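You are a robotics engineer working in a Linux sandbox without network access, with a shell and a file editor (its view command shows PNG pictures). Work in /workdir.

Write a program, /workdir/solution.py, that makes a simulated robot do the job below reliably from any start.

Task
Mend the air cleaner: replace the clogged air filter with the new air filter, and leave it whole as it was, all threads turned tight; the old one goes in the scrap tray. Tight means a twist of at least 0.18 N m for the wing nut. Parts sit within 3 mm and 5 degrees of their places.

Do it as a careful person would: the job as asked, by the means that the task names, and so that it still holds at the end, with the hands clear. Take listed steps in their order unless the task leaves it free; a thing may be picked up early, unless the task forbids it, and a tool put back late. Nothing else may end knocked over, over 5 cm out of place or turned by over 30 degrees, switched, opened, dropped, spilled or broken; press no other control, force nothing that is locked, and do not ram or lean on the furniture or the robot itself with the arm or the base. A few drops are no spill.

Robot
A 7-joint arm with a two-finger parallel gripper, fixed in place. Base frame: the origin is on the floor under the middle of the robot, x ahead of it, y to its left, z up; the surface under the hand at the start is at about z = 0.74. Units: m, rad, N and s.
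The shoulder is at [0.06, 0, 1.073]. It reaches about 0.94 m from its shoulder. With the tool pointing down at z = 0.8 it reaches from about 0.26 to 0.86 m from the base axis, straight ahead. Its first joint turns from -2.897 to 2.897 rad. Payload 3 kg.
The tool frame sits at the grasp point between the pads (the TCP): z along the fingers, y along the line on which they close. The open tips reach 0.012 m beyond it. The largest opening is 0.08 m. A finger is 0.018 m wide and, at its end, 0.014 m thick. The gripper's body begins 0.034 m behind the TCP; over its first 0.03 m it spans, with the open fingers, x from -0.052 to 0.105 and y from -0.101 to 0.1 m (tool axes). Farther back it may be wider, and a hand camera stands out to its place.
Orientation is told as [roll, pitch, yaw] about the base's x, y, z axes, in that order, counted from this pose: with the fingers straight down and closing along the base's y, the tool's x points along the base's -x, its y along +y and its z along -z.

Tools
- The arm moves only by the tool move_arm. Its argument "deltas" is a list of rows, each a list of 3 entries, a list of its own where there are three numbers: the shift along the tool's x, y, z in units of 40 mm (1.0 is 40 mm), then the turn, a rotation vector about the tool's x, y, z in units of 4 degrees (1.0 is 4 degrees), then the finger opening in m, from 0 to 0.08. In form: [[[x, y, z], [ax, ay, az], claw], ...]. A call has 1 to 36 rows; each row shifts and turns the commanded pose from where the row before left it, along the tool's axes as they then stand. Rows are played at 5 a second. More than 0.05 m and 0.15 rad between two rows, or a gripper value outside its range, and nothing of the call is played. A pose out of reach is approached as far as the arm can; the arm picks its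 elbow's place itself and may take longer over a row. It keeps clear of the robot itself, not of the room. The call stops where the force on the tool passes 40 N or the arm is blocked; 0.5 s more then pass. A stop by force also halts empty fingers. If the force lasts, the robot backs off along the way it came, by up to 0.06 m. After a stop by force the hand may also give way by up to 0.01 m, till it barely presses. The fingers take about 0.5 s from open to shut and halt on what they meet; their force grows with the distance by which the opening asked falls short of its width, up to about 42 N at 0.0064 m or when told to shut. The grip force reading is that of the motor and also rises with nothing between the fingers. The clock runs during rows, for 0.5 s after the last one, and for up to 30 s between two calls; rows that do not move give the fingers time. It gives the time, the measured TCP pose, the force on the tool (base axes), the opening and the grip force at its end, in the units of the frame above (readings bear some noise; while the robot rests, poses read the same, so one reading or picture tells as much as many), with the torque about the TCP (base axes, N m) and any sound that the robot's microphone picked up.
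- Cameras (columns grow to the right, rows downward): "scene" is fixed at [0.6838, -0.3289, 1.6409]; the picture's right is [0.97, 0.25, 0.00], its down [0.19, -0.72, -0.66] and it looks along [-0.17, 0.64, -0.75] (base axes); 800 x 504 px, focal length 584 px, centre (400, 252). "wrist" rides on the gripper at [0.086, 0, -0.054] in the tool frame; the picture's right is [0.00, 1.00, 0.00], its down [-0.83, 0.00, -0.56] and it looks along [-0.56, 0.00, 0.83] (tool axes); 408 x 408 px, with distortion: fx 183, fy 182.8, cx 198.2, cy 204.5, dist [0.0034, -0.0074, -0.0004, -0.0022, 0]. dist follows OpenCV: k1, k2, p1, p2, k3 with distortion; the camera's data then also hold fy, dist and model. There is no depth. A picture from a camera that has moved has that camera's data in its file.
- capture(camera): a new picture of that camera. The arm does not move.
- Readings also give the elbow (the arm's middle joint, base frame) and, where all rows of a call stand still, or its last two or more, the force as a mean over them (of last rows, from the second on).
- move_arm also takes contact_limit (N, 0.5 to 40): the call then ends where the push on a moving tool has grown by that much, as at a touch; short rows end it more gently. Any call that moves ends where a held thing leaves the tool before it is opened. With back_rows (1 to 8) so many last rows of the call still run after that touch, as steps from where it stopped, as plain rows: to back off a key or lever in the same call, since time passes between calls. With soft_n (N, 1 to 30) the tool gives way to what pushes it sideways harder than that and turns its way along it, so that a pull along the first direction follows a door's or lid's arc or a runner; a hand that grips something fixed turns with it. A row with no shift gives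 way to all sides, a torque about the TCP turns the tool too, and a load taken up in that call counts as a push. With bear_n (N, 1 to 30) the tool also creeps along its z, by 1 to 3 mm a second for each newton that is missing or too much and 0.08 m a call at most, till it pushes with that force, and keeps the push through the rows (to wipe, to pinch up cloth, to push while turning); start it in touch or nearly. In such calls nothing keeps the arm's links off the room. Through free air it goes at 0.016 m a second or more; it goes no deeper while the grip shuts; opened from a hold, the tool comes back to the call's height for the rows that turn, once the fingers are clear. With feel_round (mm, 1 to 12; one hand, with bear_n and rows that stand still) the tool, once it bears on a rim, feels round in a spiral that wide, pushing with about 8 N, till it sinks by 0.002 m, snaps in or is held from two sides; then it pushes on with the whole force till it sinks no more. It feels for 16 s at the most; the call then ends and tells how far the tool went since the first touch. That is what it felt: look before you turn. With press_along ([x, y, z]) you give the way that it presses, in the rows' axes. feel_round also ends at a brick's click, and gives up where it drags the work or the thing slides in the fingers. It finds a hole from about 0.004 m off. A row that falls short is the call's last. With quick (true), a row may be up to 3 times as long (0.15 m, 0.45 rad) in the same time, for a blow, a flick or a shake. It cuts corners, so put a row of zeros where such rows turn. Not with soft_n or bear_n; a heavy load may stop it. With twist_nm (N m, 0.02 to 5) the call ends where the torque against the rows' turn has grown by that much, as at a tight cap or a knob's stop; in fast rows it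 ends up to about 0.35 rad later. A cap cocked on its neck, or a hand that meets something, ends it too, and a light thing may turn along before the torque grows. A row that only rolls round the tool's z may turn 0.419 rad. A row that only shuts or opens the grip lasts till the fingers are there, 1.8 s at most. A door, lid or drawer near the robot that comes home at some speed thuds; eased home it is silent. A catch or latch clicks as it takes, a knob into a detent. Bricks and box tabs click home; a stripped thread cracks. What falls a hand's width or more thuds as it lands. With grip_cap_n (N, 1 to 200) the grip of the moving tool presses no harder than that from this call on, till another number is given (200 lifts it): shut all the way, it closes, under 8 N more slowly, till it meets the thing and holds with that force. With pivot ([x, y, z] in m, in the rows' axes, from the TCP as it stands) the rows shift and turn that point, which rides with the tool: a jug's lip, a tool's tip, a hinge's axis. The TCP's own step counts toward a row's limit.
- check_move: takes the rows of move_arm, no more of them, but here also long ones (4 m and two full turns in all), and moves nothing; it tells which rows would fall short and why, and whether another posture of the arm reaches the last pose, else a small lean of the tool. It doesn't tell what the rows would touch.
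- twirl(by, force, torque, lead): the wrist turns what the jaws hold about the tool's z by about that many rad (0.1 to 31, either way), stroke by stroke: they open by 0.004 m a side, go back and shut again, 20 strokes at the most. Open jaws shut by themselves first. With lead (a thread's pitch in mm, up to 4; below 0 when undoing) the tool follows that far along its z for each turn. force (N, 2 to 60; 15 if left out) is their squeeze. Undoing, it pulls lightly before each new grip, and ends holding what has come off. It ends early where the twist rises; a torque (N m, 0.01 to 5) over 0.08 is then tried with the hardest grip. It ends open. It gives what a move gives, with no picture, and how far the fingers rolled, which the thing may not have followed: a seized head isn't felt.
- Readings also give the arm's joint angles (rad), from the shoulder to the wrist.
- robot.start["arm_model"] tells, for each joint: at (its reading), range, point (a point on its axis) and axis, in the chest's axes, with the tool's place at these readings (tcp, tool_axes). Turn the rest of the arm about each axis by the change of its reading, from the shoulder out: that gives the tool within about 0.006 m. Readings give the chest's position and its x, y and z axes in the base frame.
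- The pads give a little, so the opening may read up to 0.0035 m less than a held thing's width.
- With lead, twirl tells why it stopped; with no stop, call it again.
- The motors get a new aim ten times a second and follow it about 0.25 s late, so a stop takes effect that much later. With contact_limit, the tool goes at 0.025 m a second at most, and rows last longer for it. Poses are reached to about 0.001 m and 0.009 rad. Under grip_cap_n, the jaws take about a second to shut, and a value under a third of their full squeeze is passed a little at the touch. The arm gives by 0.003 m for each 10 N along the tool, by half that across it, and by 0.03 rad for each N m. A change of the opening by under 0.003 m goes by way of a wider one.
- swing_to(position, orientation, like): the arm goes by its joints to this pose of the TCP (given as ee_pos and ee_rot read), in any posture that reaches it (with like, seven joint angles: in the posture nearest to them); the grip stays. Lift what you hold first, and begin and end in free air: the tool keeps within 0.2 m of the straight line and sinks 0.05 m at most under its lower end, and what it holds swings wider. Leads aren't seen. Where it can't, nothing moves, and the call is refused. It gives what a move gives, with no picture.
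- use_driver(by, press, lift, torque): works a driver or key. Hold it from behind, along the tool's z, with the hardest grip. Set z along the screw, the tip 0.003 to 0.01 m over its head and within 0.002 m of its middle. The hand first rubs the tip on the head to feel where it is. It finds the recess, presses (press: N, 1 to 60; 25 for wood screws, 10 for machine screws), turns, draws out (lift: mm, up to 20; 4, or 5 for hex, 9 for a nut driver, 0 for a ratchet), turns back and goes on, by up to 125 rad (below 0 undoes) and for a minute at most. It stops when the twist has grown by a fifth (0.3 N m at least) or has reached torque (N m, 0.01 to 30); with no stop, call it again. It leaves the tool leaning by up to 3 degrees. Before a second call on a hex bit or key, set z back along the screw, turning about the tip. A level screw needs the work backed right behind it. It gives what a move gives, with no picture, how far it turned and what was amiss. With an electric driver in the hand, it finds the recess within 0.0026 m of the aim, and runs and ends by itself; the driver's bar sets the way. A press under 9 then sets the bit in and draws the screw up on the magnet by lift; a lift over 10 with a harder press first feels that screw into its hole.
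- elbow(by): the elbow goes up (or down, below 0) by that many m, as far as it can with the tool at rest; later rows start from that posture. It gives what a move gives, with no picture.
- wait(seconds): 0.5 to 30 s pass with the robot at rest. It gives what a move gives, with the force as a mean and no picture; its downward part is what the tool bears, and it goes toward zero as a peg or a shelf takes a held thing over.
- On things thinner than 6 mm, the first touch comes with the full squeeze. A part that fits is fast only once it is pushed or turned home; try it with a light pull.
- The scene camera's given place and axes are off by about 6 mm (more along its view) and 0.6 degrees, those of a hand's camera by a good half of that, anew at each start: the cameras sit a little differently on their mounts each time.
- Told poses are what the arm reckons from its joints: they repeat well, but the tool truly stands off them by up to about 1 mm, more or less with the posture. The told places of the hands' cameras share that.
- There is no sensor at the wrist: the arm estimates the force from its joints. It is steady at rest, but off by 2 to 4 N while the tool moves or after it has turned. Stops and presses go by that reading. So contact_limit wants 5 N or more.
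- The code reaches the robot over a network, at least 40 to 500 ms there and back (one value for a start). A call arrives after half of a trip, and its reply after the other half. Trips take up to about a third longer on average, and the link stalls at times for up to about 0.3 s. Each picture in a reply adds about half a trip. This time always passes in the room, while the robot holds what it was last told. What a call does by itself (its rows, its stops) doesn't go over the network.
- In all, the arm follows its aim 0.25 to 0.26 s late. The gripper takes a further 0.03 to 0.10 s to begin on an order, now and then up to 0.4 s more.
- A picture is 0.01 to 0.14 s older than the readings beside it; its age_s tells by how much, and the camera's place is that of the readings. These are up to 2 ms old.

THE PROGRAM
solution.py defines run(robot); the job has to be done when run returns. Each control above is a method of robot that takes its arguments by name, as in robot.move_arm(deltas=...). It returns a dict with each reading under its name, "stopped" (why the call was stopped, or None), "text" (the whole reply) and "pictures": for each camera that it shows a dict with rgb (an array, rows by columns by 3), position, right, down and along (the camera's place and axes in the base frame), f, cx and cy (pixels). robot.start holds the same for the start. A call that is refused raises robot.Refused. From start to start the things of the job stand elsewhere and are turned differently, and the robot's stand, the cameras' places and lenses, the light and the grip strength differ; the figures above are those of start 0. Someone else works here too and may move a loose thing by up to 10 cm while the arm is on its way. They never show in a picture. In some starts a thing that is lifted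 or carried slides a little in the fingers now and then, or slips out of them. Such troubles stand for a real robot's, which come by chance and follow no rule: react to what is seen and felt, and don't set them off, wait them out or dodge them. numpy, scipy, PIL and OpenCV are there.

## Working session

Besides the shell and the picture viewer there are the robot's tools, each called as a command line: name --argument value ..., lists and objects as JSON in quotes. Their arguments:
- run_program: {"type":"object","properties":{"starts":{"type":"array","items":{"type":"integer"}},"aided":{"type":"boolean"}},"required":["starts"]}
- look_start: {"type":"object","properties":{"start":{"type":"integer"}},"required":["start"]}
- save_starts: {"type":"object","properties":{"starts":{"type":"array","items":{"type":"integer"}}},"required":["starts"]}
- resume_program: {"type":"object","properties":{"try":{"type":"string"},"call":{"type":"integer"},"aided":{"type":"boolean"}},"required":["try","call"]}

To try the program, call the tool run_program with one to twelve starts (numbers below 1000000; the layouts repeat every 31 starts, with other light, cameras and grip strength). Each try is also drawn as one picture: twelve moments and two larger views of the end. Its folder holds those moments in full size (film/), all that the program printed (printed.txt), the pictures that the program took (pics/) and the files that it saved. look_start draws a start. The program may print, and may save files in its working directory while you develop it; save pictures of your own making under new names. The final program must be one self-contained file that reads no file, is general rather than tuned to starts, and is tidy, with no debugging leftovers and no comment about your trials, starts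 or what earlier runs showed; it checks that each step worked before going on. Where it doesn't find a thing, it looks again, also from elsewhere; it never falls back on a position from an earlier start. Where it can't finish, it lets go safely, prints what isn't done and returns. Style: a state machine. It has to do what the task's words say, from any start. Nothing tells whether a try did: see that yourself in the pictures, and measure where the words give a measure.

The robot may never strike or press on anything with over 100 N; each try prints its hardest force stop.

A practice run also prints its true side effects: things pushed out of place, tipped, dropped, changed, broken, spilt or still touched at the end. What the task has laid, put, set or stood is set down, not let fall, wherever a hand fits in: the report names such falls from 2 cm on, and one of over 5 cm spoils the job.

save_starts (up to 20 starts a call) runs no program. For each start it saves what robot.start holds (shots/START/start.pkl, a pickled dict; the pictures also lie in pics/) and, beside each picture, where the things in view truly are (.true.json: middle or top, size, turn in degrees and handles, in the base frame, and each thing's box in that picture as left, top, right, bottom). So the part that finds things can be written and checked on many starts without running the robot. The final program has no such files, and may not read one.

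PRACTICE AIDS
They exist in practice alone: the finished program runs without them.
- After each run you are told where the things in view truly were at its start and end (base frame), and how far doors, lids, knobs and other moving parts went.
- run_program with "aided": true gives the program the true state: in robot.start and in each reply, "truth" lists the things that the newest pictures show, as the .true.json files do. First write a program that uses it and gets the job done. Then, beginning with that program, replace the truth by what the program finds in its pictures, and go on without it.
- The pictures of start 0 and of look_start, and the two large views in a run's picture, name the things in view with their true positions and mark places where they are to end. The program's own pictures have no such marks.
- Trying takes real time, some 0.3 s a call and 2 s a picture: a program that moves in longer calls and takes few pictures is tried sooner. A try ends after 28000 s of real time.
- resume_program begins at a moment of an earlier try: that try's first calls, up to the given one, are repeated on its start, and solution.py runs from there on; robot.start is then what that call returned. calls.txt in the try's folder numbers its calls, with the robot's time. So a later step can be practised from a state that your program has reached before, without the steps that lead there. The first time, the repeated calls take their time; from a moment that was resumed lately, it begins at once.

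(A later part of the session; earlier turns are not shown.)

```bash
cd /workdir; for r in 013 014 015 016 017 018; do echo $r; cut -c1-260 runs/${r}_start10/printed.txt | head -8; done; python dev/ev.py 008_start{10,23,3,5,7,9} 009_start{0,3} 012_start{4,5,10,21} 2>&1| sed -E 's/#[0-9]+ [a-z]+ HELD \[[^]]*\] t[01](.0)?;//g' | cut -c1-330 | head -40
```

```text
013
located <[ 0.436 -0.277  0.74 ] yaw 5.3 tilt 0.0> [ 0.436  -0.277   0.7505] [{'name': 'wing nut', 'centre': [0.437, -0.278, 0.75], 'size': [0.038, 0.013, 0.021], 'yaw': 0.0, 'tilt': 0, 'foot_top_z': [0.74, 0.761]}]
located <[ 0.5776 -0.2368  0.898 ] yaw 179.9 tilt 0.0> [ 0.5776 -0.2368  0.9085] [{'name': 'wing nut', 'centre': [0.578, -0.237, 0.908], 'size': [0.038, 0.013, 0.021], 'yaw': 0.0, 'tilt': 0, 'foot_top_z': [0.898, 0.919]}]
CRASH  self.room.parts[NUT][2, 3] > NUT.seat + 0.003 and self.nut_comes_off():
                                                         ~~~~~~~~~~~~~~~~~~^^
  File "solution.py", line 1203, in nut_comes_off
    raise Trouble("the wing nut has slipped out")
<run_path>.Trouble: the wing nut has slipped out

014
start [0.5773, -0.2373, 0.9803] [0.0, -0.003, 0.014] [-1.395, 0.3, 1.007, 2.094, -0.323, 0.904, -0.222] 287.9 
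elbow [0.5778, -0.2364, 0.9796] [0.001, -0.002, 0.014] [-1.251, 0.251, 0.852, 2.096, -0.241, 0.892, -0.276] 289.1 
chest axes: [[1.0, 0.0, 0.0], [0.0, 1.0, 0.0], [0.0, 0.0, 1.0]]
pure 4 [0.5779, -0.2364, 0.9799] [0.003, -0.003, -1.567] [-1.059, 0.208, 0.651, 2.103, -0.166, 0.876, 1.255] 290.6 
pure -8 [0.5776, -0.2369, 0.9799] [0.002, 0.004, 1.592] [-1.475, 0.354, 1.101, 2.086, -0.401, 0.93, -1.742] 292.8 
pure 8 [0.5774, -0.2369, 0.9803] [-0.002, 0.0, -1.567] [-1.061, 0.209, 0.651, 2.098, -0.164, 0.883, 1.251] 295.1 
pure -4 [0.5781, -0.2371, 0.98] [0.0, 0.003, 0.019] [-1.241, 0.251, 0.843, 2.093, -0.243, 0.897, -0.281] 296.6 
go 1.57 [0.5774, -0.2363, 0.9806] [-0.003, 0.0, 1.583] [-1.475, 0.346, 1.098, 2.093, -0.387, 0.92, -1.745] 298.0 
015
start [0.577, -0.2364, 0.9131] [0.0, 0.0, -0.004] [-0.5, 2.2, 1.2] [0.18, -0.14, -0.06] 0.0123 0.99 
0 [0.5774, -0.2369, 0.9133] [0.0, 0.0, 0.389] [1.6, 1.4, 1.3] [-0.01, 0.09, -0.22] 0.0139 1.058 
    [([0.578, -0.237, 0.908], 1.0, 0)]
1 [0.5771, -0.2367, 0.9134] [-0.002, 0.0, 0.754] [4.0, 2.1, 0.2] [0.0, 0.04, -1.3] 0.0196 1.105 
    [([0.578, -0.237, 0.908], 2.0, 0)]
2 [0.5712, -0.241, 0.9136] [0.011, 0.007, 1.15] [-18.5, -4.6, 8.8] [-0.08, -0.12, -0.9] 0.0257 1.173 
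    [([0.578, -0.237, 0.908], 2.0, 0)]
3 [0.5719, -0.2469, 0.9136] [0.0, 0.003, 1.564] [-9.9, -16.2, 2.0] [0.13, 0.03, -0.41] 0.0244 1.216 
016
pull [0.577, -0.2364, 0.9132] -0.004 [0.1, 0.3, 0.0] -0.03 0.0123 stopped in row 3: the force on the tool changed by [([0.578, -0.237, 0.908], 0.0, 0)]
down [0.577, -0.2364, 0.9132] -0.004 [0.0, 0.2, 0.0] 0.01 0.0123 stopped in row 1: the force on the tool changed by [([0.578, -0.237, 0.908], 0.0, 0)]
spin -30 [0.5775, -0.2368, 0.9134] 0.515 [1.1, 0.1, -1.1] -0.03 0.0143  [([0.578, -0.237, 0.908], 1.0, 0)]
spin 30 [0.5774, -0.2365, 0.9133] -0.005 [-2.4, -0.2, 0.7] 0.01 0.0141  [([0.578, -0.237, 0.908], -28.0, 0)]
spin 60 [0.5776, -0.2359, 0.9132] -1.053 [-1.1, 4.6, -1.3] -0.02 0.0141  [([0.578, -0.237, 0.908], -88.0, 0)]
spin -60 [0.5774, -0.2366, 0.9132] -0.001 [0.4, 2.7, 2.2] -0.04 0.0141  [([0.578, -0.237, 0.908], -28.0, 0)]
spin -60 [0.5775, -0.2372, 0.9134] 1.042 [3.5, -0.1, 1.1] -0.05 0.0141  [([0.578, -0.237, 0.908], 32.0, 0)]
pull [0.5773, -0.2374, 0.9251] 1.04 [-1.0, 0.2, -0.5] -0.12 0.0141  [([0.577, -0.237, 0.92], 32.0, 0)]
017
located <[ 0.6116 -0.0605  0.7522] yaw -61.3 tilt 105.7> [ 0.6028 -0.0654  0.7494] [[ 0.48   -0.2493 -0.8411]
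 [-0.8769 -0.1075 -0.4686]
 [ 0.0264  0.9625 -0.2701]] [{'name': 'wing nut', 'centre': [0.603, -0.066, 0.746], 'size': [0.038, 0.013, 0.021], 'yaw': 119.0, 'tilt': 90, 'foot_top_z': [0.74, 0.753]}]
018
located <[ 0.6118 -0.0606  0.752 ] yaw 118.5 tilt 102.2> [ 0.6027 -0.0655  0.7498] [[-0.4769  0.1804 -0.8603]
 [ 0.8789  0.1116 -0.4638]
 [ 0.0124 -0.9772 -0.2117]] [{'name': 'wing nut', 'centre': [0.603, -0.066, 0.746], 'size': [0.038, 0.013, 0.021], 'yaw': 119.0, 'tilt': 90, 'foot_top_z': [0.74, 0.753]}]
== 008_start10
Traceback (most recent call last):
  File "/workdir/dev/ev.py", line 7, in <module>
    for i,(n,k,o) in enumerate(L):
          ^^^^^^^
ValueError: too many values to unpack (expected 3)
```

```bash
cd /workdir && ls && wc -l src/p*.py && cat src/p1.py src/p2.py
```

```text
dev
pics
runs
shots
solution.py
src
src_v1
start0
  220 src/p1.py
  246 src/p2.py
  258 src/p3.py
  298 src/p4.py
  307 src/p5.py
 1329 total
"""Replaces the filter of a small engine's air cleaner.

A state machine takes off the wing nut and the cover, puts the clogged filter in the scrap tray, fits the new
filter and the cover, and runs the nut down tight. Each state first looks where its part is, so it can be entered
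again after a slip or after somebody has moved a thing. Poses are 4 x 4 matrices in the base frame (m, rad).
"""
from contextlib import suppress
from copy import copy
from dataclasses import dataclass, replace
from enum import Enum
from itertools import product

import cv2
import numpy as np
from numpy.linalg import inv, norm
from scipy.optimize import least_squares
from scipy.spatial.transform import Rotation


class Trouble(Exception):
    """A step has not worked."""


# ---------------------------------------------------------------------------------------------------- geometry

DOWN = np.diag([-1.0, 1.0, -1.0])


def pose(position=(0, 0, 0), rotation=np.eye(3)):
    T = np.eye(4)
    T[:3, :3], T[:3, 3] = rotation, position
    return T


def turn(x=0.0, y=0.0, z=0.0):
    return cv2.Rodrigues(np.array([x, y, z], float))[0]


def moved(T, x=0.0, y=0.0, z=0.0):
    return pose((x, y, z)) @ T


def apply(T, points):
    return np.asarray(points) @ T[:3, :3].T + T[:3, 3]


def wrap(angle, period=2 * np.pi):
    return (angle + period / 2) % period - period / 2


def bearing(vector):
    return np.arctan2(vector[1], vector[0])


def heading(yaw):
    return np.array([np.cos(yaw), np.sin(yaw), 0.0])


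def apart(A, B):
    """Level distance between two poses."""
    return norm(A[:2, 3] - B[:2, 3])


def tilt(T):
    return np.arccos(np.clip(T[2, 2], -1, 1))


def lathe(*rings, sides=48):
    """Points on rings, given as (radius, height), about the z axis."""
    a = np.linspace(0, 2 * np.pi, sides, endpoint=False)
    return np.vstack([np.c_[r * np.cos(a), r * np.sin(a), np.full(sides, h)] for r, h in rings])


def grid(*axes):
    return np.stack(np.meshgrid(*axes, indexing="ij"), -1).reshape(-1, len(axes)).astype(float)


def span(low, high, step):
    return np.linspace(low, high, int(np.ceil((high - low) / step - 1e-6)) + 1)


def border(x, y, z, step):
    """Points round a level rectangle."""
    return np.vstack([grid(span(*x, step), y, [z]), grid(x, span(*y, step)[1:-1], [z])])


# ------------------------------------------------------------------------------------------------ things' shapes

WIDE_OPEN, FINGER_PLAY = 0.08, 0.016
BENCH = 0.74
SEAT = BENCH + 0.075
STUD_TIP = SEAT + 0.086
THREAD_PITCH = 0.001
THREAD_START = STUD_TIP - 0.003   # the nut's foot when it rests on the first turn of the thread


@dataclass(frozen=True)
class Grip:
    """A way to hold a part. The fingers close across its bore, or else on its two ends."""
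    width: float
    height: float        # of the TCP over the part's foot
    squeeze: float
    spins: tuple = tuple(np.arange(24) * np.pi / 12)   # of the hand about the bore
    endwise: bool = False

    @property
    def opening(self):
        return min(self.width + FINGER_PLAY, WIDE_OPEN)


@dataclass(frozen=True, eq=False)
class Part:
    """A part that goes on the stud. Its frame is in the middle of its foot, with z along its bore."""
    name: str
    colour: str
    pieces: tuple        # convex pieces, each as its corners
    radius: float
    height: float
    seat: float          # height of its foot when fitted
    grips: tuple         # the usual one first, then those for a part that has fallen over
    reversible: bool = False

    @property
    def grip(self):
        return self.grips[0]

    @property
    def corners(self):
        return np.vstack(self.pieces)

    @property
    def solids(self):
        return [((0, 0), (0, 0), (min(piece[:, 2]), max(piece[:, 2])), max(abs(piece[:, 0]))) for piece in self.pieces]

    def middle(self, T):
        return apply(T, (0, 0, self.height / 2))

    def about(self, middle, rotation):
        """Its pose with its middle at a point."""
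        return pose(middle, rotation) @ pose((0, 0, -self.height / 2))

    def resting(self, point, rotation):
        """Its pose on a level surface, with its middle over a point of that surface."""
        T = self.about(point, rotation)
        return moved(T, z=point[2] - apply(T, self.corners)[:, 2].min())


WING = np.array([(x, y, z) for x, z in ((0.006, 0.001), (0.012, 0.004), (0.019, 0.012), (0.019, 0.021),
                                        (0.013, 0.021), (0.006, 0.011)) for y in (-0.0017, 0.0017)])
NUT_SHAPE = (lathe((0.0068, 0), (0.0068, 0.0105), sides=16), WING, WING * [-1, 1, 1])
NUT_TOP = (lathe((0.0068, 0.0105), sides=16), *(WING[i:i + 4] * [side, 1, 1] for i in (6, 8) for side in (-1, 1)))
COVER_SHAPE = (lathe((0.038, 0), (0.038, 0.056), (0.034, 0.06)), lathe((0.023, 0.056), (0.023, 0.075), (0.021, 0.077)))
COVER_ABOVE_BASE = tuple(np.maximum(piece, [-1, -1, 0.011]) for piece in COVER_SHAPE)
FILTER_SHAPE = (lathe((0.028, 0), (0.028, 0.052)),)

NUT = Part("wing nut", "steel", NUT_SHAPE, 0.019, 0.021, SEAT + 0.077,
           (Grip(0.0125, 0.015, 200, (0, np.pi)), Grip(0.0375, 0.016, 20, (-np.pi / 2, np.pi / 2))))
COVER = Part("cover", "red", COVER_SHAPE, 0.038, 0.077, SEAT, (Grip(0.0455, 0.074, 30), Grip(0.074, 0.004, 30)))
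NEW_FILTER = Part("new filter", "orange", FILTER_SHAPE, 0.028, 0.052, SEAT,
                  (Grip(0.0555, 0.0535, 20), Grip(0.0515, 0.026, 20, (0, np.pi), endwise=True)), reversible=True)
OLD_FILTER = replace(NEW_FILTER, name="clogged filter", colour="sooty")
OLD_FILTER_TOP = replace(OLD_FILTER, colour="brown", pieces=(lathe((0.028, 0.049), (0.028, 0.051)),))


def coloured_pieces(part, T):
    """What shows a part's colour: the nut's flanks mirror what it stands on, and the base hides the cover's foot."""
    if part is NUT and tilt(T) < 0.7:
        return NUT_TOP
    if part is COVER and abs(T[2, 3] - SEAT) < 0.005:
        return COVER_ABOVE_BASE
    return part.pieces


# Solids are (x range, y range, z range, radius by which the plan is widened).
# The engine's frame is on the bench under the stud, with y towards the block and x towards the fan.
ENGINE_SOLIDS = (
    ((0, 0), (0, 0), (0.08, 0.161), 0.004),                # stud
    ((0, 0), (0, 0), (0.069, 0.081), 0.0425),              # base of the air cleaner
    ((0, 0), (0, 0.07), (0.01, 0.07), 0.02),               # elbow and carburettor
    ((0.02, 0.05), (0.06, 0.087), (0.03, 0.11), 0.003),    # fuel hose
    ((-0.1, 0.16), (0.075, 0.2), (0, 0.006), 0),           # foot plate
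    ((-0.037, 0.086), (0.087, 0.187), (0, 0.156), 0),      # block and tank
    ((0.042, 0.042), (0.137, 0.137), (0.15, 0.168), 0.019),  # fuel cap
    ((-0.092, -0.037), (0.097, 0.177), (0.03, 0.1), 0),    # fins
    ((-0.105, -0.09), (0.11, 0.164), (0.04, 0.092), 0),    # cylinder head
    ((0.07, 0.118), (0.083, 0.191), (0, 0.114), 0),        # fan housing
    ((0.085, 0.143), (0.088, 0.102), (0.092, 0.116), 0),   # starter handle
)
TRAY_X, TRAY_Y, TRAY_RIM, TRAY_FLOOR = 0.075, 0.065, 0.032, 0.004
TRAY_SOLIDS = tuple(wall for s in (-1, 1) for wall in (
    ((s * TRAY_X, s * TRAY_X), (-TRAY_Y, TRAY_Y), (0, TRAY_RIM), 0.002),
    ((-TRAY_X, TRAY_X), (s * TRAY_Y, s * TRAY_Y), (0, TRAY_RIM), 0.002)))
# The leaflet's frame is in the middle of its front foot; it leans back along y.
LEAFLET_X, LEAFLET_TOP, LEAFLET_LEAN = 0.21, 0.265, 0.5
LEAFLET_SOLIDS = tuple(((-LEAFLET_X, LEAFLET_X), (LEAFLET_LEAN * z, 0.19), (z, z + 0.045), 0)
                       for z in np.arange(0, LEAFLET_TOP, 0.045))


def leaflet_face(xs, zs):
    points = grid(xs, [0], zs)
    points[:, 1] = LEAFLET_LEAN * points[:, 2]
    return points


# A pattern lists (points, colour, weight): the points should show that colour, or not show it if the weight is below 0.
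ENGINE_PATTERN = (
    (border((-0.028, 0.078), (0.095, 0.18), 0.155, 0.02), "pale", 1),
    (grid([0.088, 0.096], [0.09, 0.1], [0.05, 0.07]), "red", 0.5),
    *((border((-0.1 + d, 0.16 - d), (0.075 + d, 0.2 - d), 0.006, 0.015), "blue", -np.sign(d))
      for d in (-0.008, -0.003, 0.003, 0.008)))
TRAY_PATTERN = (
    (grid([-0.04, 0, 0.04], [-0.035, 0, 0.035], [TRAY_RIM]), "blue", -0.5),
    *((border((d - TRAY_X, TRAY_X - d), (d - TRAY_Y, TRAY_Y - d), TRAY_RIM, 0.025), "blue", -np.sign(d))
      for d in (-0.012, -0.003, 0.003, 0.012)))
LEAFLET_PATTERN = (
    (leaflet_face(span(-0.2, 0.2, 0.04), [0.006, 0.02]), "blue", -1),
    (leaflet_face([-0.202, 0.202], [0.01, 0.03, 0.05]), "blue", -0.5),
    (leaflet_face([-0.22, 0.22], [0, 0.01, 0.02]), "blue", 0.5),
    (grid(span(-0.2, 0.2, 0.04), [-0.02, -0.006], [0]), "blue", 1),
    (leaflet_face(span(-0.17, 0.17, 0.07), span(0.04, 0.23, 0.05)), "print", 1))


# ------------------------------------------------------------------------------------------------------ vision

def blur(image, sigma):
    return cv2.GaussianBlur(image, (0, 0), sigma)


def background(image):
    """A map of values from -1 to 1, without its small things."""
    return cv2.medianBlur(np.clip(128 * image + 128, 0, 255).astype(np.uint8), 61) / np.float32(128) - 1


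def sample(image, px):
    """Bilinear lookup at pixel positions of any shape; 0 outside the picture."""
    rows = np.asarray(px, np.float32).reshape(-1, px.shape[-2], 2) if px.size else ()
    values = [cv2.remap(image, rows[i:i + 30000], None, cv2.INTER_LINEAR) for i in range(0, len(rows), 30000)]
    return np.concatenate(values or [[]]).reshape(px.shape[:-1] + image.shape[2:])


def fingers(opening):
    """The two fingers as convex pieces in the tool frame."""
    tip = grid([-0.01, 0.01], [0, 0.015], [-0.01, 0.012])
    root = np.vstack([tip[tip[:, 2] < 0], grid([-0.012, 0.012], [0.002, 0.031], [-0.036])])
    return [(piece + [0, opening / 2, 0]) * [1, side, 1] for piece in (tip, root) for side in (-1, 1)]


class View:
    """An undistorted picture with its camera's pose and its colour maps (1 yes, -1 no, 0 can't tell)."""

    def __init__(self, picture, mount=np.eye(4), tool=None, opening=0.0):
        f, cx, cy = picture["f"], picture["cx"], picture["cy"]
        rgb = np.asarray(picture["rgb"], np.float32)
        if "dist" in picture:
            lens, ideal = (np.array([[f, 0, cx], [0, fy, cy], [0, 0, 1]]) for fy in (picture.get("fy", f), f))
            lookup = cv2.initUndistortRectifyMap(lens, np.asarray(picture["dist"], float), None, ideal,
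                                                 rgb.shape[1::-1], cv2.CV_32FC1)
            rgb = cv2.remap(rgb, *lookup, cv2.INTER_LINEAR, borderMode=cv2.BORDER_REPLICATE)
        axes = Rotation.from_matrix(np.c_[picture["right"], picture["down"], picture["along"]]).as_matrix()
        self.f, self.centre = f, np.array([cx, cy]) - 0.5
        self.told = pose(picture["position"], axes)
        self.pose = self.told @ mount
        self.visible = np.ones(rgb.shape[:2], np.float32)
        if tool is None:
            pixels = rgb[::4, ::4].reshape(-1, 3) + 1
            order = np.argsort(pixels[:, 2] / pixels[:, 0])
            white = np.median(pixels[order[len(order) // 7:len(order) // 3]], 0)
        else:
            palm = grid([-0.02, 0.021], [-0.1, 0.1], [-0.06, -0.036])
            self.visible -= self.silhouette([apply(tool, piece) for piece in fingers(opening) + [palm]], margin=3)
            white = np.median(rgb[-8:].reshape(-1, 3), 0) + 1
        self.rgb = rgb * (white.mean() / white)
        self.colours, self.contrasts = self.colour_maps()

    def colour_maps(self):
        """Per colour, the map that tells it and the map in which its edges are placed."""
        r, g, b = cv2.split(blur(self.rgb, 0.7))
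        warm, yellow = np.log((r + 8) / (g + 8)), np.log((g + 8) / (b + 8))
        blue = -warm - yellow
        light = np.log((r + g + b) / 3 + 8)
        bench = blue > 0.15
        light -= np.median(light[bench] if bench.any() else light)
        red = np.minimum(warm - 0.42, 0.42 * warm - yellow) / 0.12
        orange = np.minimum.reduce([yellow - 0.33, yellow - 0.42 * warm, warm + 0.05]) / 0.1
        dull = 0.4 - np.maximum(warm, yellow)
        gleam = np.maximum(light - background(light), 0)
        stands_out = np.maximum((background(blue) - blue + 0.2 * gleam - 0.09) / 0.08, background(red))
        scores = {
            "red": red,
            "orange": orange,
            "steel": np.minimum.reduce([stands_out, -red, -orange]),
            "brown": np.minimum(-blue - 0.24, dull) / 0.08,
            "sooty": np.minimum(-blue - 0.14 * light - 0.28, dull) / 0.08,
            "blue": (blue - 0.11) / 0.08,
            "pale": np.minimum(light + 0.1, 0.25 - abs(blue + 0.12)) / 0.1,
            "print": (blur(abs(blur(light, 1) - blur(light, 3)), 6) - 0.03) / 0.02,
        }
        contrasts = {"red": r - 1.5 * g - 2 * np.maximum(g - b - 10, 0), "orange": 0.3 * r + g - 1.5 * b,
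                     "steel": -3 * abs(r - b), "brown": 3 * (r - b).clip(0), "sooty": 20 * scores["sooty"].clip(-3, 2)}
        return {name: np.clip(score, -1, 1) for name, score in scores.items()}, contrasts

    def project(self, points):
        q = (np.asarray(points) - self.pose[:3, 3]) @ self.pose[:3, :3]
        return self.f * q[..., :2] / np.maximum(q[..., 2:], 0.01) + self.centre

    def at_height(self, px, z):
        """The point at height z that a pixel shows."""
        eye, ray = self.pose[:3, 3], self.pose[:3, :3] @ np.append((px - self.centre) / self.f, 1)
        return eye + ray * (z - eye[2]) / min(ray[2], -0.01)

    def scale(self, point):
        """Pixels to the metre at a point."""
        return self.f / max((point - self.pose[:3, 3]) @ self.pose[:3, 2], 0.01)

    def shows(self, colour, points):
        return sample(self.colours[colour] * self.visible, self.project(points))

    def silhouette(self, pieces, margin=0):
        mask = np.zeros(self.visible.shape, np.uint8)
        for piece in pieces:
            if ((piece - self.pose[:3, 3]) @ self.pose[:3, 2]).max() > 0.01:
                cv2.fillConvexPoly(mask, cv2.convexHull(self.project(piece).round().astype(np.int32)), 1)
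        return cv2.dilate(mask, np.ones((2 * margin + 1, 2 * margin + 1), np.uint8))

    def without(self, pieces, margin=2):
        """This view, blind where it shows the given convex pieces."""
        view = copy(self)
        view.visible = self.visible * (1 - self.silhouette(pieces, margin))
        return view

    def blobs(self, colour):
        """Middle and area of each patch of a colour."""
        mask = (blur(self.colours[colour], 1) * self.visible > 0).astype(np.uint8)
        _, _, stats, middles = cv2.connectedComponentsWithStats(mask)
        return zip(middles[1:], stats[1:, cv2.CC_STAT_AREA])

    def outline(self, part, T):
        """The visible outline of a part: points in its frame, their pixels and the outward normals there."""
        hulls = []
        for piece in coloured_pieces(part, T):
            px = self.project(apply(T, piece))
            order = cv2.convexHull(px.astype(np.float32), returnPoints=False)[:, 0]
            sides = np.roll(px[order], -1, 0) - px[order]
            lengths = norm(sides, axis=1) + 1e-9
            hulls.append((piece[order], px[order], sides[:, ::-1] * [1, -1] / lengths[:, None], lengths))
        found = []
        for k, (corners, _, normals, lengths) in enumerate(hulls):
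            ends = np.cumsum(lengths)
            along = np.linspace(0, ends[-1], int(np.clip(ends[-1] / 2, 12, 200)), endpoint=False)
            i = np.searchsorted(ends, along, side="right")
            left = ((ends[i] - along) / lengths[i])[:, None]
            points = corners[i] * left + np.roll(corners, -1, 0)[i] * (1 - left)
            px = self.project(apply(T, points))
            keep = sample(self.visible, px) > 0.99
            for _, other, other_normals, _ in hulls[:k] + hulls[k + 1:]:
                keep &= (px @ other_normals.T - (other * other_normals).sum(1)).max(1) > 0.5
            found.append((points[keep], px[keep], normals[i][keep]))
        return [np.vstack(column) for column in zip(*found)]

    def edges(self, part, T, reach):
        """The outline, with each pixel moved to the strongest edge within reach."""
        points, px, normals = self.outline(part, T)
        steps = np.arange(-reach - 1, reach + 1.01, 0.25)
        lines = px[:, None] + steps[:, None] * normals[:, None]
        values = sample(self.contrasts[part.colour], lines)
        fall = (values[:, :-8] - values[:, 8:]) * (sample(self.visible, lines)[:, 8:] > 0.99)
        best = fall.argmax(1)
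        keep = (fall.max(1) > 12) & (best > 0) & (best < fall.shape[1] - 1)
        return points[keep], (px + steps[4:-4][best][:, None] * normals)[keep], normals[keep]

    def support(self, part, T):
        """The share of a part's outline that has its colour inside and another outside."""
        _, px, normals = self.outline(part, T)
        scale = self.scale(T[:3, 3])
        inside, outside = px - normals * (0.8 + 0.05 * part.radius * scale), px + normals * (1.6 + 0.002 * scale)
        good = (sample(self.colours[part.colour], inside) > 0) & (sample(self.colours[part.colour], outside) < 0)
        return good.sum() / max(len(good), min(2 * part.radius * scale, 100), 10)


def fit(views, part, place, spread, reaches=(8, 4, 2)):
    """Fits a part's outline to the edges. place(x) is its pose; x is expected within about spread of 0."""
    spread = np.asarray(spread, float)
    x = np.zeros(len(spread))

    def misfit(x, matches):
        T = place(x * spread)
        return np.concatenate([x] + [((view.project(apply(T, points)) - px) * normals).sum(1)
                                     for view, (points, px, normals) in zip(views, matches)])

    for reach in reaches:
        T = place(x * spread)
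        matches = [view.edges(part, T, reach) for view in views]
        x = least_squares(misfit, x, loss="soft_l1", f_scale=0.5, ftol=1e-4, max_nfev=30, args=(matches,)).x
    return place(x * spread)


# How far a guess may be shifted along the base's axes and turned about them.
RESTING = 0.02, 0.02, 0, 0, 0, 0.3
SPINNING = 0.0003, 0.0003, 0, 0, 0, 0.3
THREADED = 0.001, 0.001, 0.01, 0, 0, 0
FREE = 0.02, 0.02, 0.02, 0.3, 0.3, 0.3


def refine(views, part, guess, freedom):
    """Shifts and turns a guess until it fits the pictures. Returns the pose and its support."""
    middle = part.middle(guess)
    reach = max(3, 0.14 * part.grip.width * views[0].scale(middle) + 2)
    T = fit(views, part, lambda x: part.about(middle + x[:3], turn(*x[3:]) @ guess[:3, :3]), freedom,
            (1.4 * reach, 0.7 * reach, 2))
    return T, np.mean([view.support(part, T) for view in views])


def recognise(views, part, guesses, freedom, tries):
    """Refines the guesses that cover the part's colour best. Returns the best pose and its support."""
    def covered(T):
        points = apply(T, np.vstack([0.8 * piece + 0.2 * piece.mean(0) for piece in coloured_pieces(part, T)]))
        return np.mean([view.shows(part.colour, points) for view in views])

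    found = [refine(views, part, T, freedom) for T in sorted(guesses, key=covered)[-tries:] if covered(T) > -0.5]
    return max(found, key=lambda fitted: fitted[1], default=(None, 0.0))


def match(views, pattern, places):
    """How well (-1 to 1) the views show a pattern at each of the places (x, y, z, yaw)."""
    cos, sin = np.cos(places[:, 3:]), np.sin(places[:, 3:])
    total = 0
    for points, colour, weight in pattern:
        x, y, z = points.T
        world = np.stack([cos * x - sin * y, sin * x + cos * y, 0 * cos + z], -1) + places[:, None, :3]
        total += weight * sum(view.shows(colour, world).mean(1) for view in views)
    return total / len(views) / sum(abs(weight) for _, _, weight in pattern)


def search(views, pattern, middle, reach, yaws, step=0.02):
    """The pose within reach of a point at which a pattern matches best, from coarse to fine, and its score."""
    shifts = span(-reach, reach, step)
    places = grid(shifts, shifts, [0], yaws) + [*middle, 0]
    cell = np.array([step * (reach > 0), step * (reach > 0), 0, yaws[1] - yaws[0]])
    around = np.unique(grid(*[(-1, 0, 1)] * 4) * cell, axis=0)
    for shrink, kept in ((2, 30), (3, 10), (5, 5), (8, 3), (16, 1)):
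        best = places[np.argsort(-match(views, pattern, places))[:kept]]
        places = (best[:, None] + around / shrink).reshape(-1, 4)
    scores = match(views, pattern, places)
    best = places[scores.argmax()]
    return pose(best[:3], turn(z=best[3])), scores.max()


def find_closed_cleaner(view):
    """The best guess at the fitted cover's pose in one picture, and its support."""
    best = None, 0.0
    for px, area in view.blobs(COVER.colour):
        middle = view.at_height(px, SEAT + COVER.height / 2)
        if norm(middle[:2]) < 0.95 and 0.3 < area / (2 * COVER.radius * view.scale(middle)) ** 2 < 3:
            best = max(best, refine([view], COVER, pose((*middle[:2], SEAT)), RESTING), key=lambda found: found[1])
    return best


def calibrate(views, guess):
    """Fits the hand camera's mounting error and the cover's place to views of the fitted cover."""
    def place(x):
        for view in views:
            view.pose = view.told @ pose(x[:3], turn(*x[3:6]))
        return moved(guess, x[6], x[7])

    T = fit(views, COVER, place, [0.0015] * 3 + [0.003] * 3 + [0.02] * 2, (14, 10, 5, 2.5, 2))
    return inv(views[0].told) @ views[0].pose, T
```

```bash
cd /workdir && cat src/p3.py
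```

```text
# --------------------------------------------------------------------------------------------------------- arm

SHOULDER = np.array([0.06, 0, 1.073])
STRETCH = 0.23, 0.712                    # the wrist's distance from the shoulder stays in this range
WRIST_MIDDLE, WRIST_PLAY = 0.785, 2.45   # the tool's yaw, counted from its bearing, stays in this range
STRIDE, SWING, SPIN = 0.035, 0.14, 0.4   # the longest row: shift, turn, and turn about the tool's z alone
TOUCH = 5.5


def hand_pose(position, yaw, pitch=0.0, roll=0.0):
    return pose(position, Rotation.from_euler("xyz", (roll, pitch, yaw)).as_matrix() @ DOWN)


def hand_angles(T):
    """Yaw, pitch and roll of a tool pose, the yaw on the branch that the wrist can reach."""
    R = T[:3, :3] @ DOWN
    middle = bearing(T[:3, 3] - SHOULDER) + WRIST_MIDDLE
    return np.array([middle + wrap(bearing(R[:, 0]) - middle), np.arctan2(-R[2, 0], norm(R[:2, 0])),
                     np.arctan2(R[2, 1], R[2, 2])])


def overstretch(T):
    """By how much a tool pose is too far from the shoulder, or too near if below 0."""
    x, y, z = apply(inv(T), SHOULDER)
    stretch = np.hypot(np.hypot(x, y) - 0.088, z + 0.207)
    return stretch - np.clip(stretch, *STRETCH)


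def within_reach(T):
    return moved(T, *-1.1 * overstretch(T) * heading(bearing(T[:3, 3] - SHOULDER)))


def between(A, B, share):
    return hand_pose(A[:3, 3] * (1 - share) + B[:3, 3] * share, *hand_angles(A) * (1 - share) + hand_angles(B) * share)


def route(corners, stride=STRIDE, swing=SWING):
    """Evenly spaced tool poses along straight lines through the corners, without the first."""
    poses = []
    for A, B in zip(corners, corners[1:]):
        count = 1 + int(max(norm(B[:3, 3] - A[:3, 3]) / stride, abs(hand_angles(B) - hand_angles(A)).sum() / swing))
        poses += [between(A, B, (i + 1) / count) for i in range(count)]
    return poses


def hand_points(opening):
    """Points on the fingers, palm, camera and wrist, in the tool frame."""
    finger = np.vstack([grid([-0.01, 0, 0.01], span(0, back, 0.008), [z])
                        for z, back in ((0.012, 0.014), (0, 0.014), (-0.01, 0.015), (-0.02, 0.021), (-0.03, 0.028))])
    finger[:, 1] += opening / 2
    palm = [border((-x, x), (-0.102, 0.102), z, 0.008) for z, x in ((-0.034, 0.021), (-0.06, 0.029), (-0.09, 0.033))]
    return np.vstack([finger, finger * [1, -1, 1], *palm,
                      grid([-0.01, 0, 0.01], span(-0.1, 0.1, 0.01), [-0.034]),
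                      grid(span(0.03, 0.105, 0.01), span(-0.02, 0.02, 0.01), [-0.034, -0.075]),
                      grid([-0.052, -0.04], span(-0.025, 0.025, 0.01), [-0.045, -0.075, -0.1]),
                      lathe((0.05, -0.11), (0.09, -0.14), (0.14, -0.17), (0.14, -0.24), sides=24)])


def off_floor(T, floor):
    """A tool pose, raised as far as the fingertips need to clear a floor."""
    tips = apply(T, grid([-0.01, 0.01], [-0.03, 0.03], [0.012]))
    return moved(T, z=max(floor + 0.0012 - tips[:, 2].min(), 0))


class Arm:
    """Moves the tool to absolute poses and keeps the newest readings."""

    def __init__(self, robot):
        self.robot = robot
        self.reading = robot.start
        self.aim = self.tool
        self.opening = WIDE_OPEN

    @property
    def tool(self):
        return hand_pose(self.reading["ee_pos"], *self.reading["ee_rot"][::-1])

    @property
    def yaw(self):
        return hand_angles(self.aim)[0]

    @property
    def width(self):
        return self.reading["gripper_width"]

    @property
    def twist(self):
        return self.reading["moment"][2]

    def rows(self, poses):
        steps = [inv(A) @ B for A, B in zip([self.aim] + poses, poses)]
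        return [[(step[:3, 3] / 0.04).tolist(), (Rotation.from_matrix(step[:3, :3]).as_rotvec(degrees=True) / 4).tolist(),
                 float(self.opening)] for step in steps]

    def play(self, poses, **options):
        """Runs the tool through the poses. Returns why it stopped early, or None."""
        for first in range(0, len(poses), 36):
            batch = poses[first:first + 36]
            self.reading = self.robot.move_arm(deltas=self.rows(batch), **options)
            stopped = self.reading["stopped"]
            # Rows count from the commanded pose, which isn't told: it lies between our aim and the measured pose.
            astray = stopped or "bear_n" in options or norm(batch[-1][:3, 3] - self.tool[:3, 3]) > 0.005
            self.aim = between(batch[-1], self.tool, 1 if astray else 0.5)
            if stopped:
                return stopped
        return None

    def can_reach(self, T):
        """Whether a pose is in reach; about one that leans far the robot is asked."""
        if overstretch(T) or abs(hand_angles(T)[0] - bearing(T[:3, 3] - SHOULDER) - WRIST_MIDDLE) > WRIST_PLAY:
            return False
        return T[2, 2] < -0.9 or "short" not in self.robot.check_move(deltas=self.rows(route([self.aim, T], 1, 1)))["text"]

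    def go(self, *corners, stride=STRIDE, swing=SWING):
        stopped = self.play(route([self.aim, *corners], stride, swing))
        if stopped:
            raise Trouble(f"the arm stopped: {stopped}")
        error = inv(corners[-1]) @ self.tool
        if norm(error[:3, 3]) > 0.008 or np.trace(error) < 3.99:
            raise Trouble("the arm fell short of its goal")

    def settle(self, goal, within=0.0005):
        for _ in range(3):
            if apart(self.tool, goal) < within and abs(self.tool[2, 3] - goal[2, 3]) < 0.0012:
                break
            self.go(goal)

    def touch(self, goal, stride=0.004, force=TOUCH):
        """Feels its way towards a pose. Returns whether something was met on the way."""
        return bool(self.play(route([self.aim, goal], stride), contact_limit=force))

    def grip(self, opening, **options):
        self.opening = opening
        self.play([self.aim], **options)

    def rest(self):
        self.reading = self.robot.wait(seconds=0.5)


# -------------------------------------------------------------------------------------------------------- room

class Room:
    """Where the things on the bench were last seen."""

    def __init__(self):
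        self.engine = self.tray = self.leaflet = None
        self.parts = {}

    def solids(self, without=()):
        things = {"engine": (self.engine, ENGINE_SOLIDS), "tray": (self.tray, TRAY_SOLIDS),
                  "leaflet": (self.leaflet, LEAFLET_SOLIDS)}
        things |= {part: (T, part.solids) for part, T in self.parts.items()}
        return [(T, solids) for name, (T, solids) in things.items() if T is not None and name not in without]

    def pieces(self, without=()):
        return [apply(T, (grid(x, y, z)[:, None] + lathe((r, 0), sides=16)).reshape(-1, 3))
                for T, solids in self.solids(without) for x, y, z, r in solids]

    def distance(self, points, without=()):
        """From each point to the nearest thing; below 0 inside it."""
        def outside(a, b):
            return np.hypot(np.maximum(a, 0), np.maximum(b, 0)) + np.minimum(np.maximum(a, b), 0)

        nearest = np.ones(np.shape(points)[:-1])
        for T, solids in self.solids(without):
            local = apply(inv(T), points)
            for *ranges, radius in solids:
                x, y, z = np.moveaxis(abs(local - np.mean(ranges, 1)) - np.ptp(ranges, axis=1) / 2, -1, 0)
                nearest = np.minimum(nearest, outside(outside(x, y) - radius, z))
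        return nearest

    def stud(self, z):
        return np.array([*self.engine[:2, 3], z])

    def on_stud(self, T):
        return apart(T, self.engine) < 0.007 and T[2, 3] > SEAT - 0.01 and tilt(T) < 0.3

    def seated(self, T):
        return self.on_stud(T) and T[2, 3] < SEAT + 0.003

    def in_tray(self, point, margin=0.0):
        return self.tray is not None and all(abs(apply(inv(self.tray), point)[:2]) + margin < (TRAY_X, TRAY_Y))

    def floor(self, point):
        return BENCH + TRAY_FLOOR * self.in_tray(point)

    def free_spots(self, view):
        """Bare places on the bench, those near the stud and far from other things first."""
        spots = apply(self.engine, grid(span(-0.34, 0.34, 0.02), span(-0.26, 0.06, 0.02), [0]))
        bare = view.shows("blue", spots[:, None] + lathe((0.012, 0), (0.028, 0), (0.044, 0), sides=16)).min(1) > 0
        inland = view.shows("blue", spots[:, None] + lathe((0.07, 0), (0.1, 0), sides=16)).clip(0, 0.5).mean(1)
        elbow_room = np.minimum(self.distance(spots + (0, 0, 0.03)), 0.11)
        way = np.linspace(spots, (spots + self.stud(BENCH)) / 2, 5) + (0, 0, 0.02)
        cost = norm(spots - self.stud(BENCH), axis=1) - 3 * elbow_room - 0.5 * inland
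        cost -= np.minimum(self.distance(way).min(0), 0.05)
        usable = bare & (elbow_room > 0.055) & (abs(norm((spots - SHOULDER)[:, :2], axis=1) - 0.53) < 0.2)
        return spots[usable][np.argsort(cost[usable])]

    def find_tray(self, view, near=None):
        middle, reach = (self.stud(BENCH), 0.5) if near is None else (near[:3, 3], 0.14)
        tray, score = search([view.without(self.pieces(["tray"]))], TRAY_PATTERN, middle, reach, span(0, 2.9, 0.27))
        if score > 0.4:
            self.tray = tray
        return score > 0.4

    def find_fitted(self, part, view):
        """A part's pose if a close view shows it on the stud."""
        if part is NUT:
            known = NUT in self.parts and self.on_stud(self.parts[NUT])
            height = min(self.parts[NUT][2, 3], THREAD_START) if known else THREAD_START
            guesses = [pose(self.stud(height), turn(z=yaw)) for yaw in span(0, 3, 0.13)]
            T, support = recognise([view], part, guesses, SPINNING, 3)
            return pose(self.stud(height), T[:3, :3]) if support > 0.4 else None
        guesses = [pose(self.stud(z)) for z in span(SEAT, STUD_TIP - 0.01, 0.02)]
        T, support = recognise([view], OLD_FILTER_TOP if part is OLD_FILTER else part, guesses, THREADED, len(guesses))
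        return T if support > 0.55 and self.on_stud(T) else None

    def sightings(self, part, view):
        """Poses on the bench or in the tray in which a view may show a part, with their support, the best first."""
        view = view.without(self.pieces([part] if part is NUT else [part, "tray"]))
        found = []
        for px, area in view.blobs(part.colour):
            point = view.at_height(px, BENCH + part.height / 2)
            if norm(point[:2]) > 0.97 or not 0.08 < area / (2 * part.radius * view.scale(point)) ** 2 < 3:
                continue
            if part is NUT and view.shows("blue", point + lathe((0.028, 0))).mean() < 0.2:
                continue
            point[2] = self.floor(point)
            upright = [part.resting(point, turn(z=yaw)) for yaw in (span(0, 3, 0.15) if part is NUT else [0])]
            lying = [part.resting(point, turn(z=yaw) @ turn(x=np.pi / 2)) for yaw in span(0, 5.9, 0.4)]
            T, support = recognise([view], part, upright, RESTING, 2)
            if support < 0.9:
                other, rival = recognise([view], part, lying, RESTING, 6)
                T, support = (other, rival) if rival > support + 0.05 else (T, support)
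            if support > 0.3:
                found.append((T, support))
        return sorted(found, key=lambda sighting: -sighting[1])

    def find_resting(self, part, view, least):
        """A part's pose if a view shows it on the bench or in the tray with at least that support."""
        return next((T for T, support in self.sightings(part, view) if support > least), None)

    def find_tumbled(self, part, views, near):
        """A part's pose, however it has come to rest near a point, from views from several sides."""
        points = grid(*(span(at - 0.06, at + 0.06, 0.004) for at in near[:2]), span(BENCH, near[2] + 0.04, 0.004))
        points = points[self.distance(points, [part]) > 0][:, None]
        density = sum(sample(blur((view.colours[part.colour] + 1) * view.visible, 0.5 * part.radius * view.scale(near)),
                             view.project(points)) for view in views)
        guesses = [part.about(points[density.argmax(), 0], rotation) for rotation in Rotation.random(1000, 0).as_matrix()]
        T, support = recognise(views, part, guesses, FREE, 12)
        for guess, _ in self.sightings(part, views[0])[:1]:
            resting, rival = refine(views, part, guess, RESTING)
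            T, support = (resting, rival) if rival > support - 0.04 else (T, support)
        if support < 0.5:
            return None
        return part.about(part.middle(T), T[:3, :3] @ DOWN) if part.reversible and T[2, 2] < 0 else T
```

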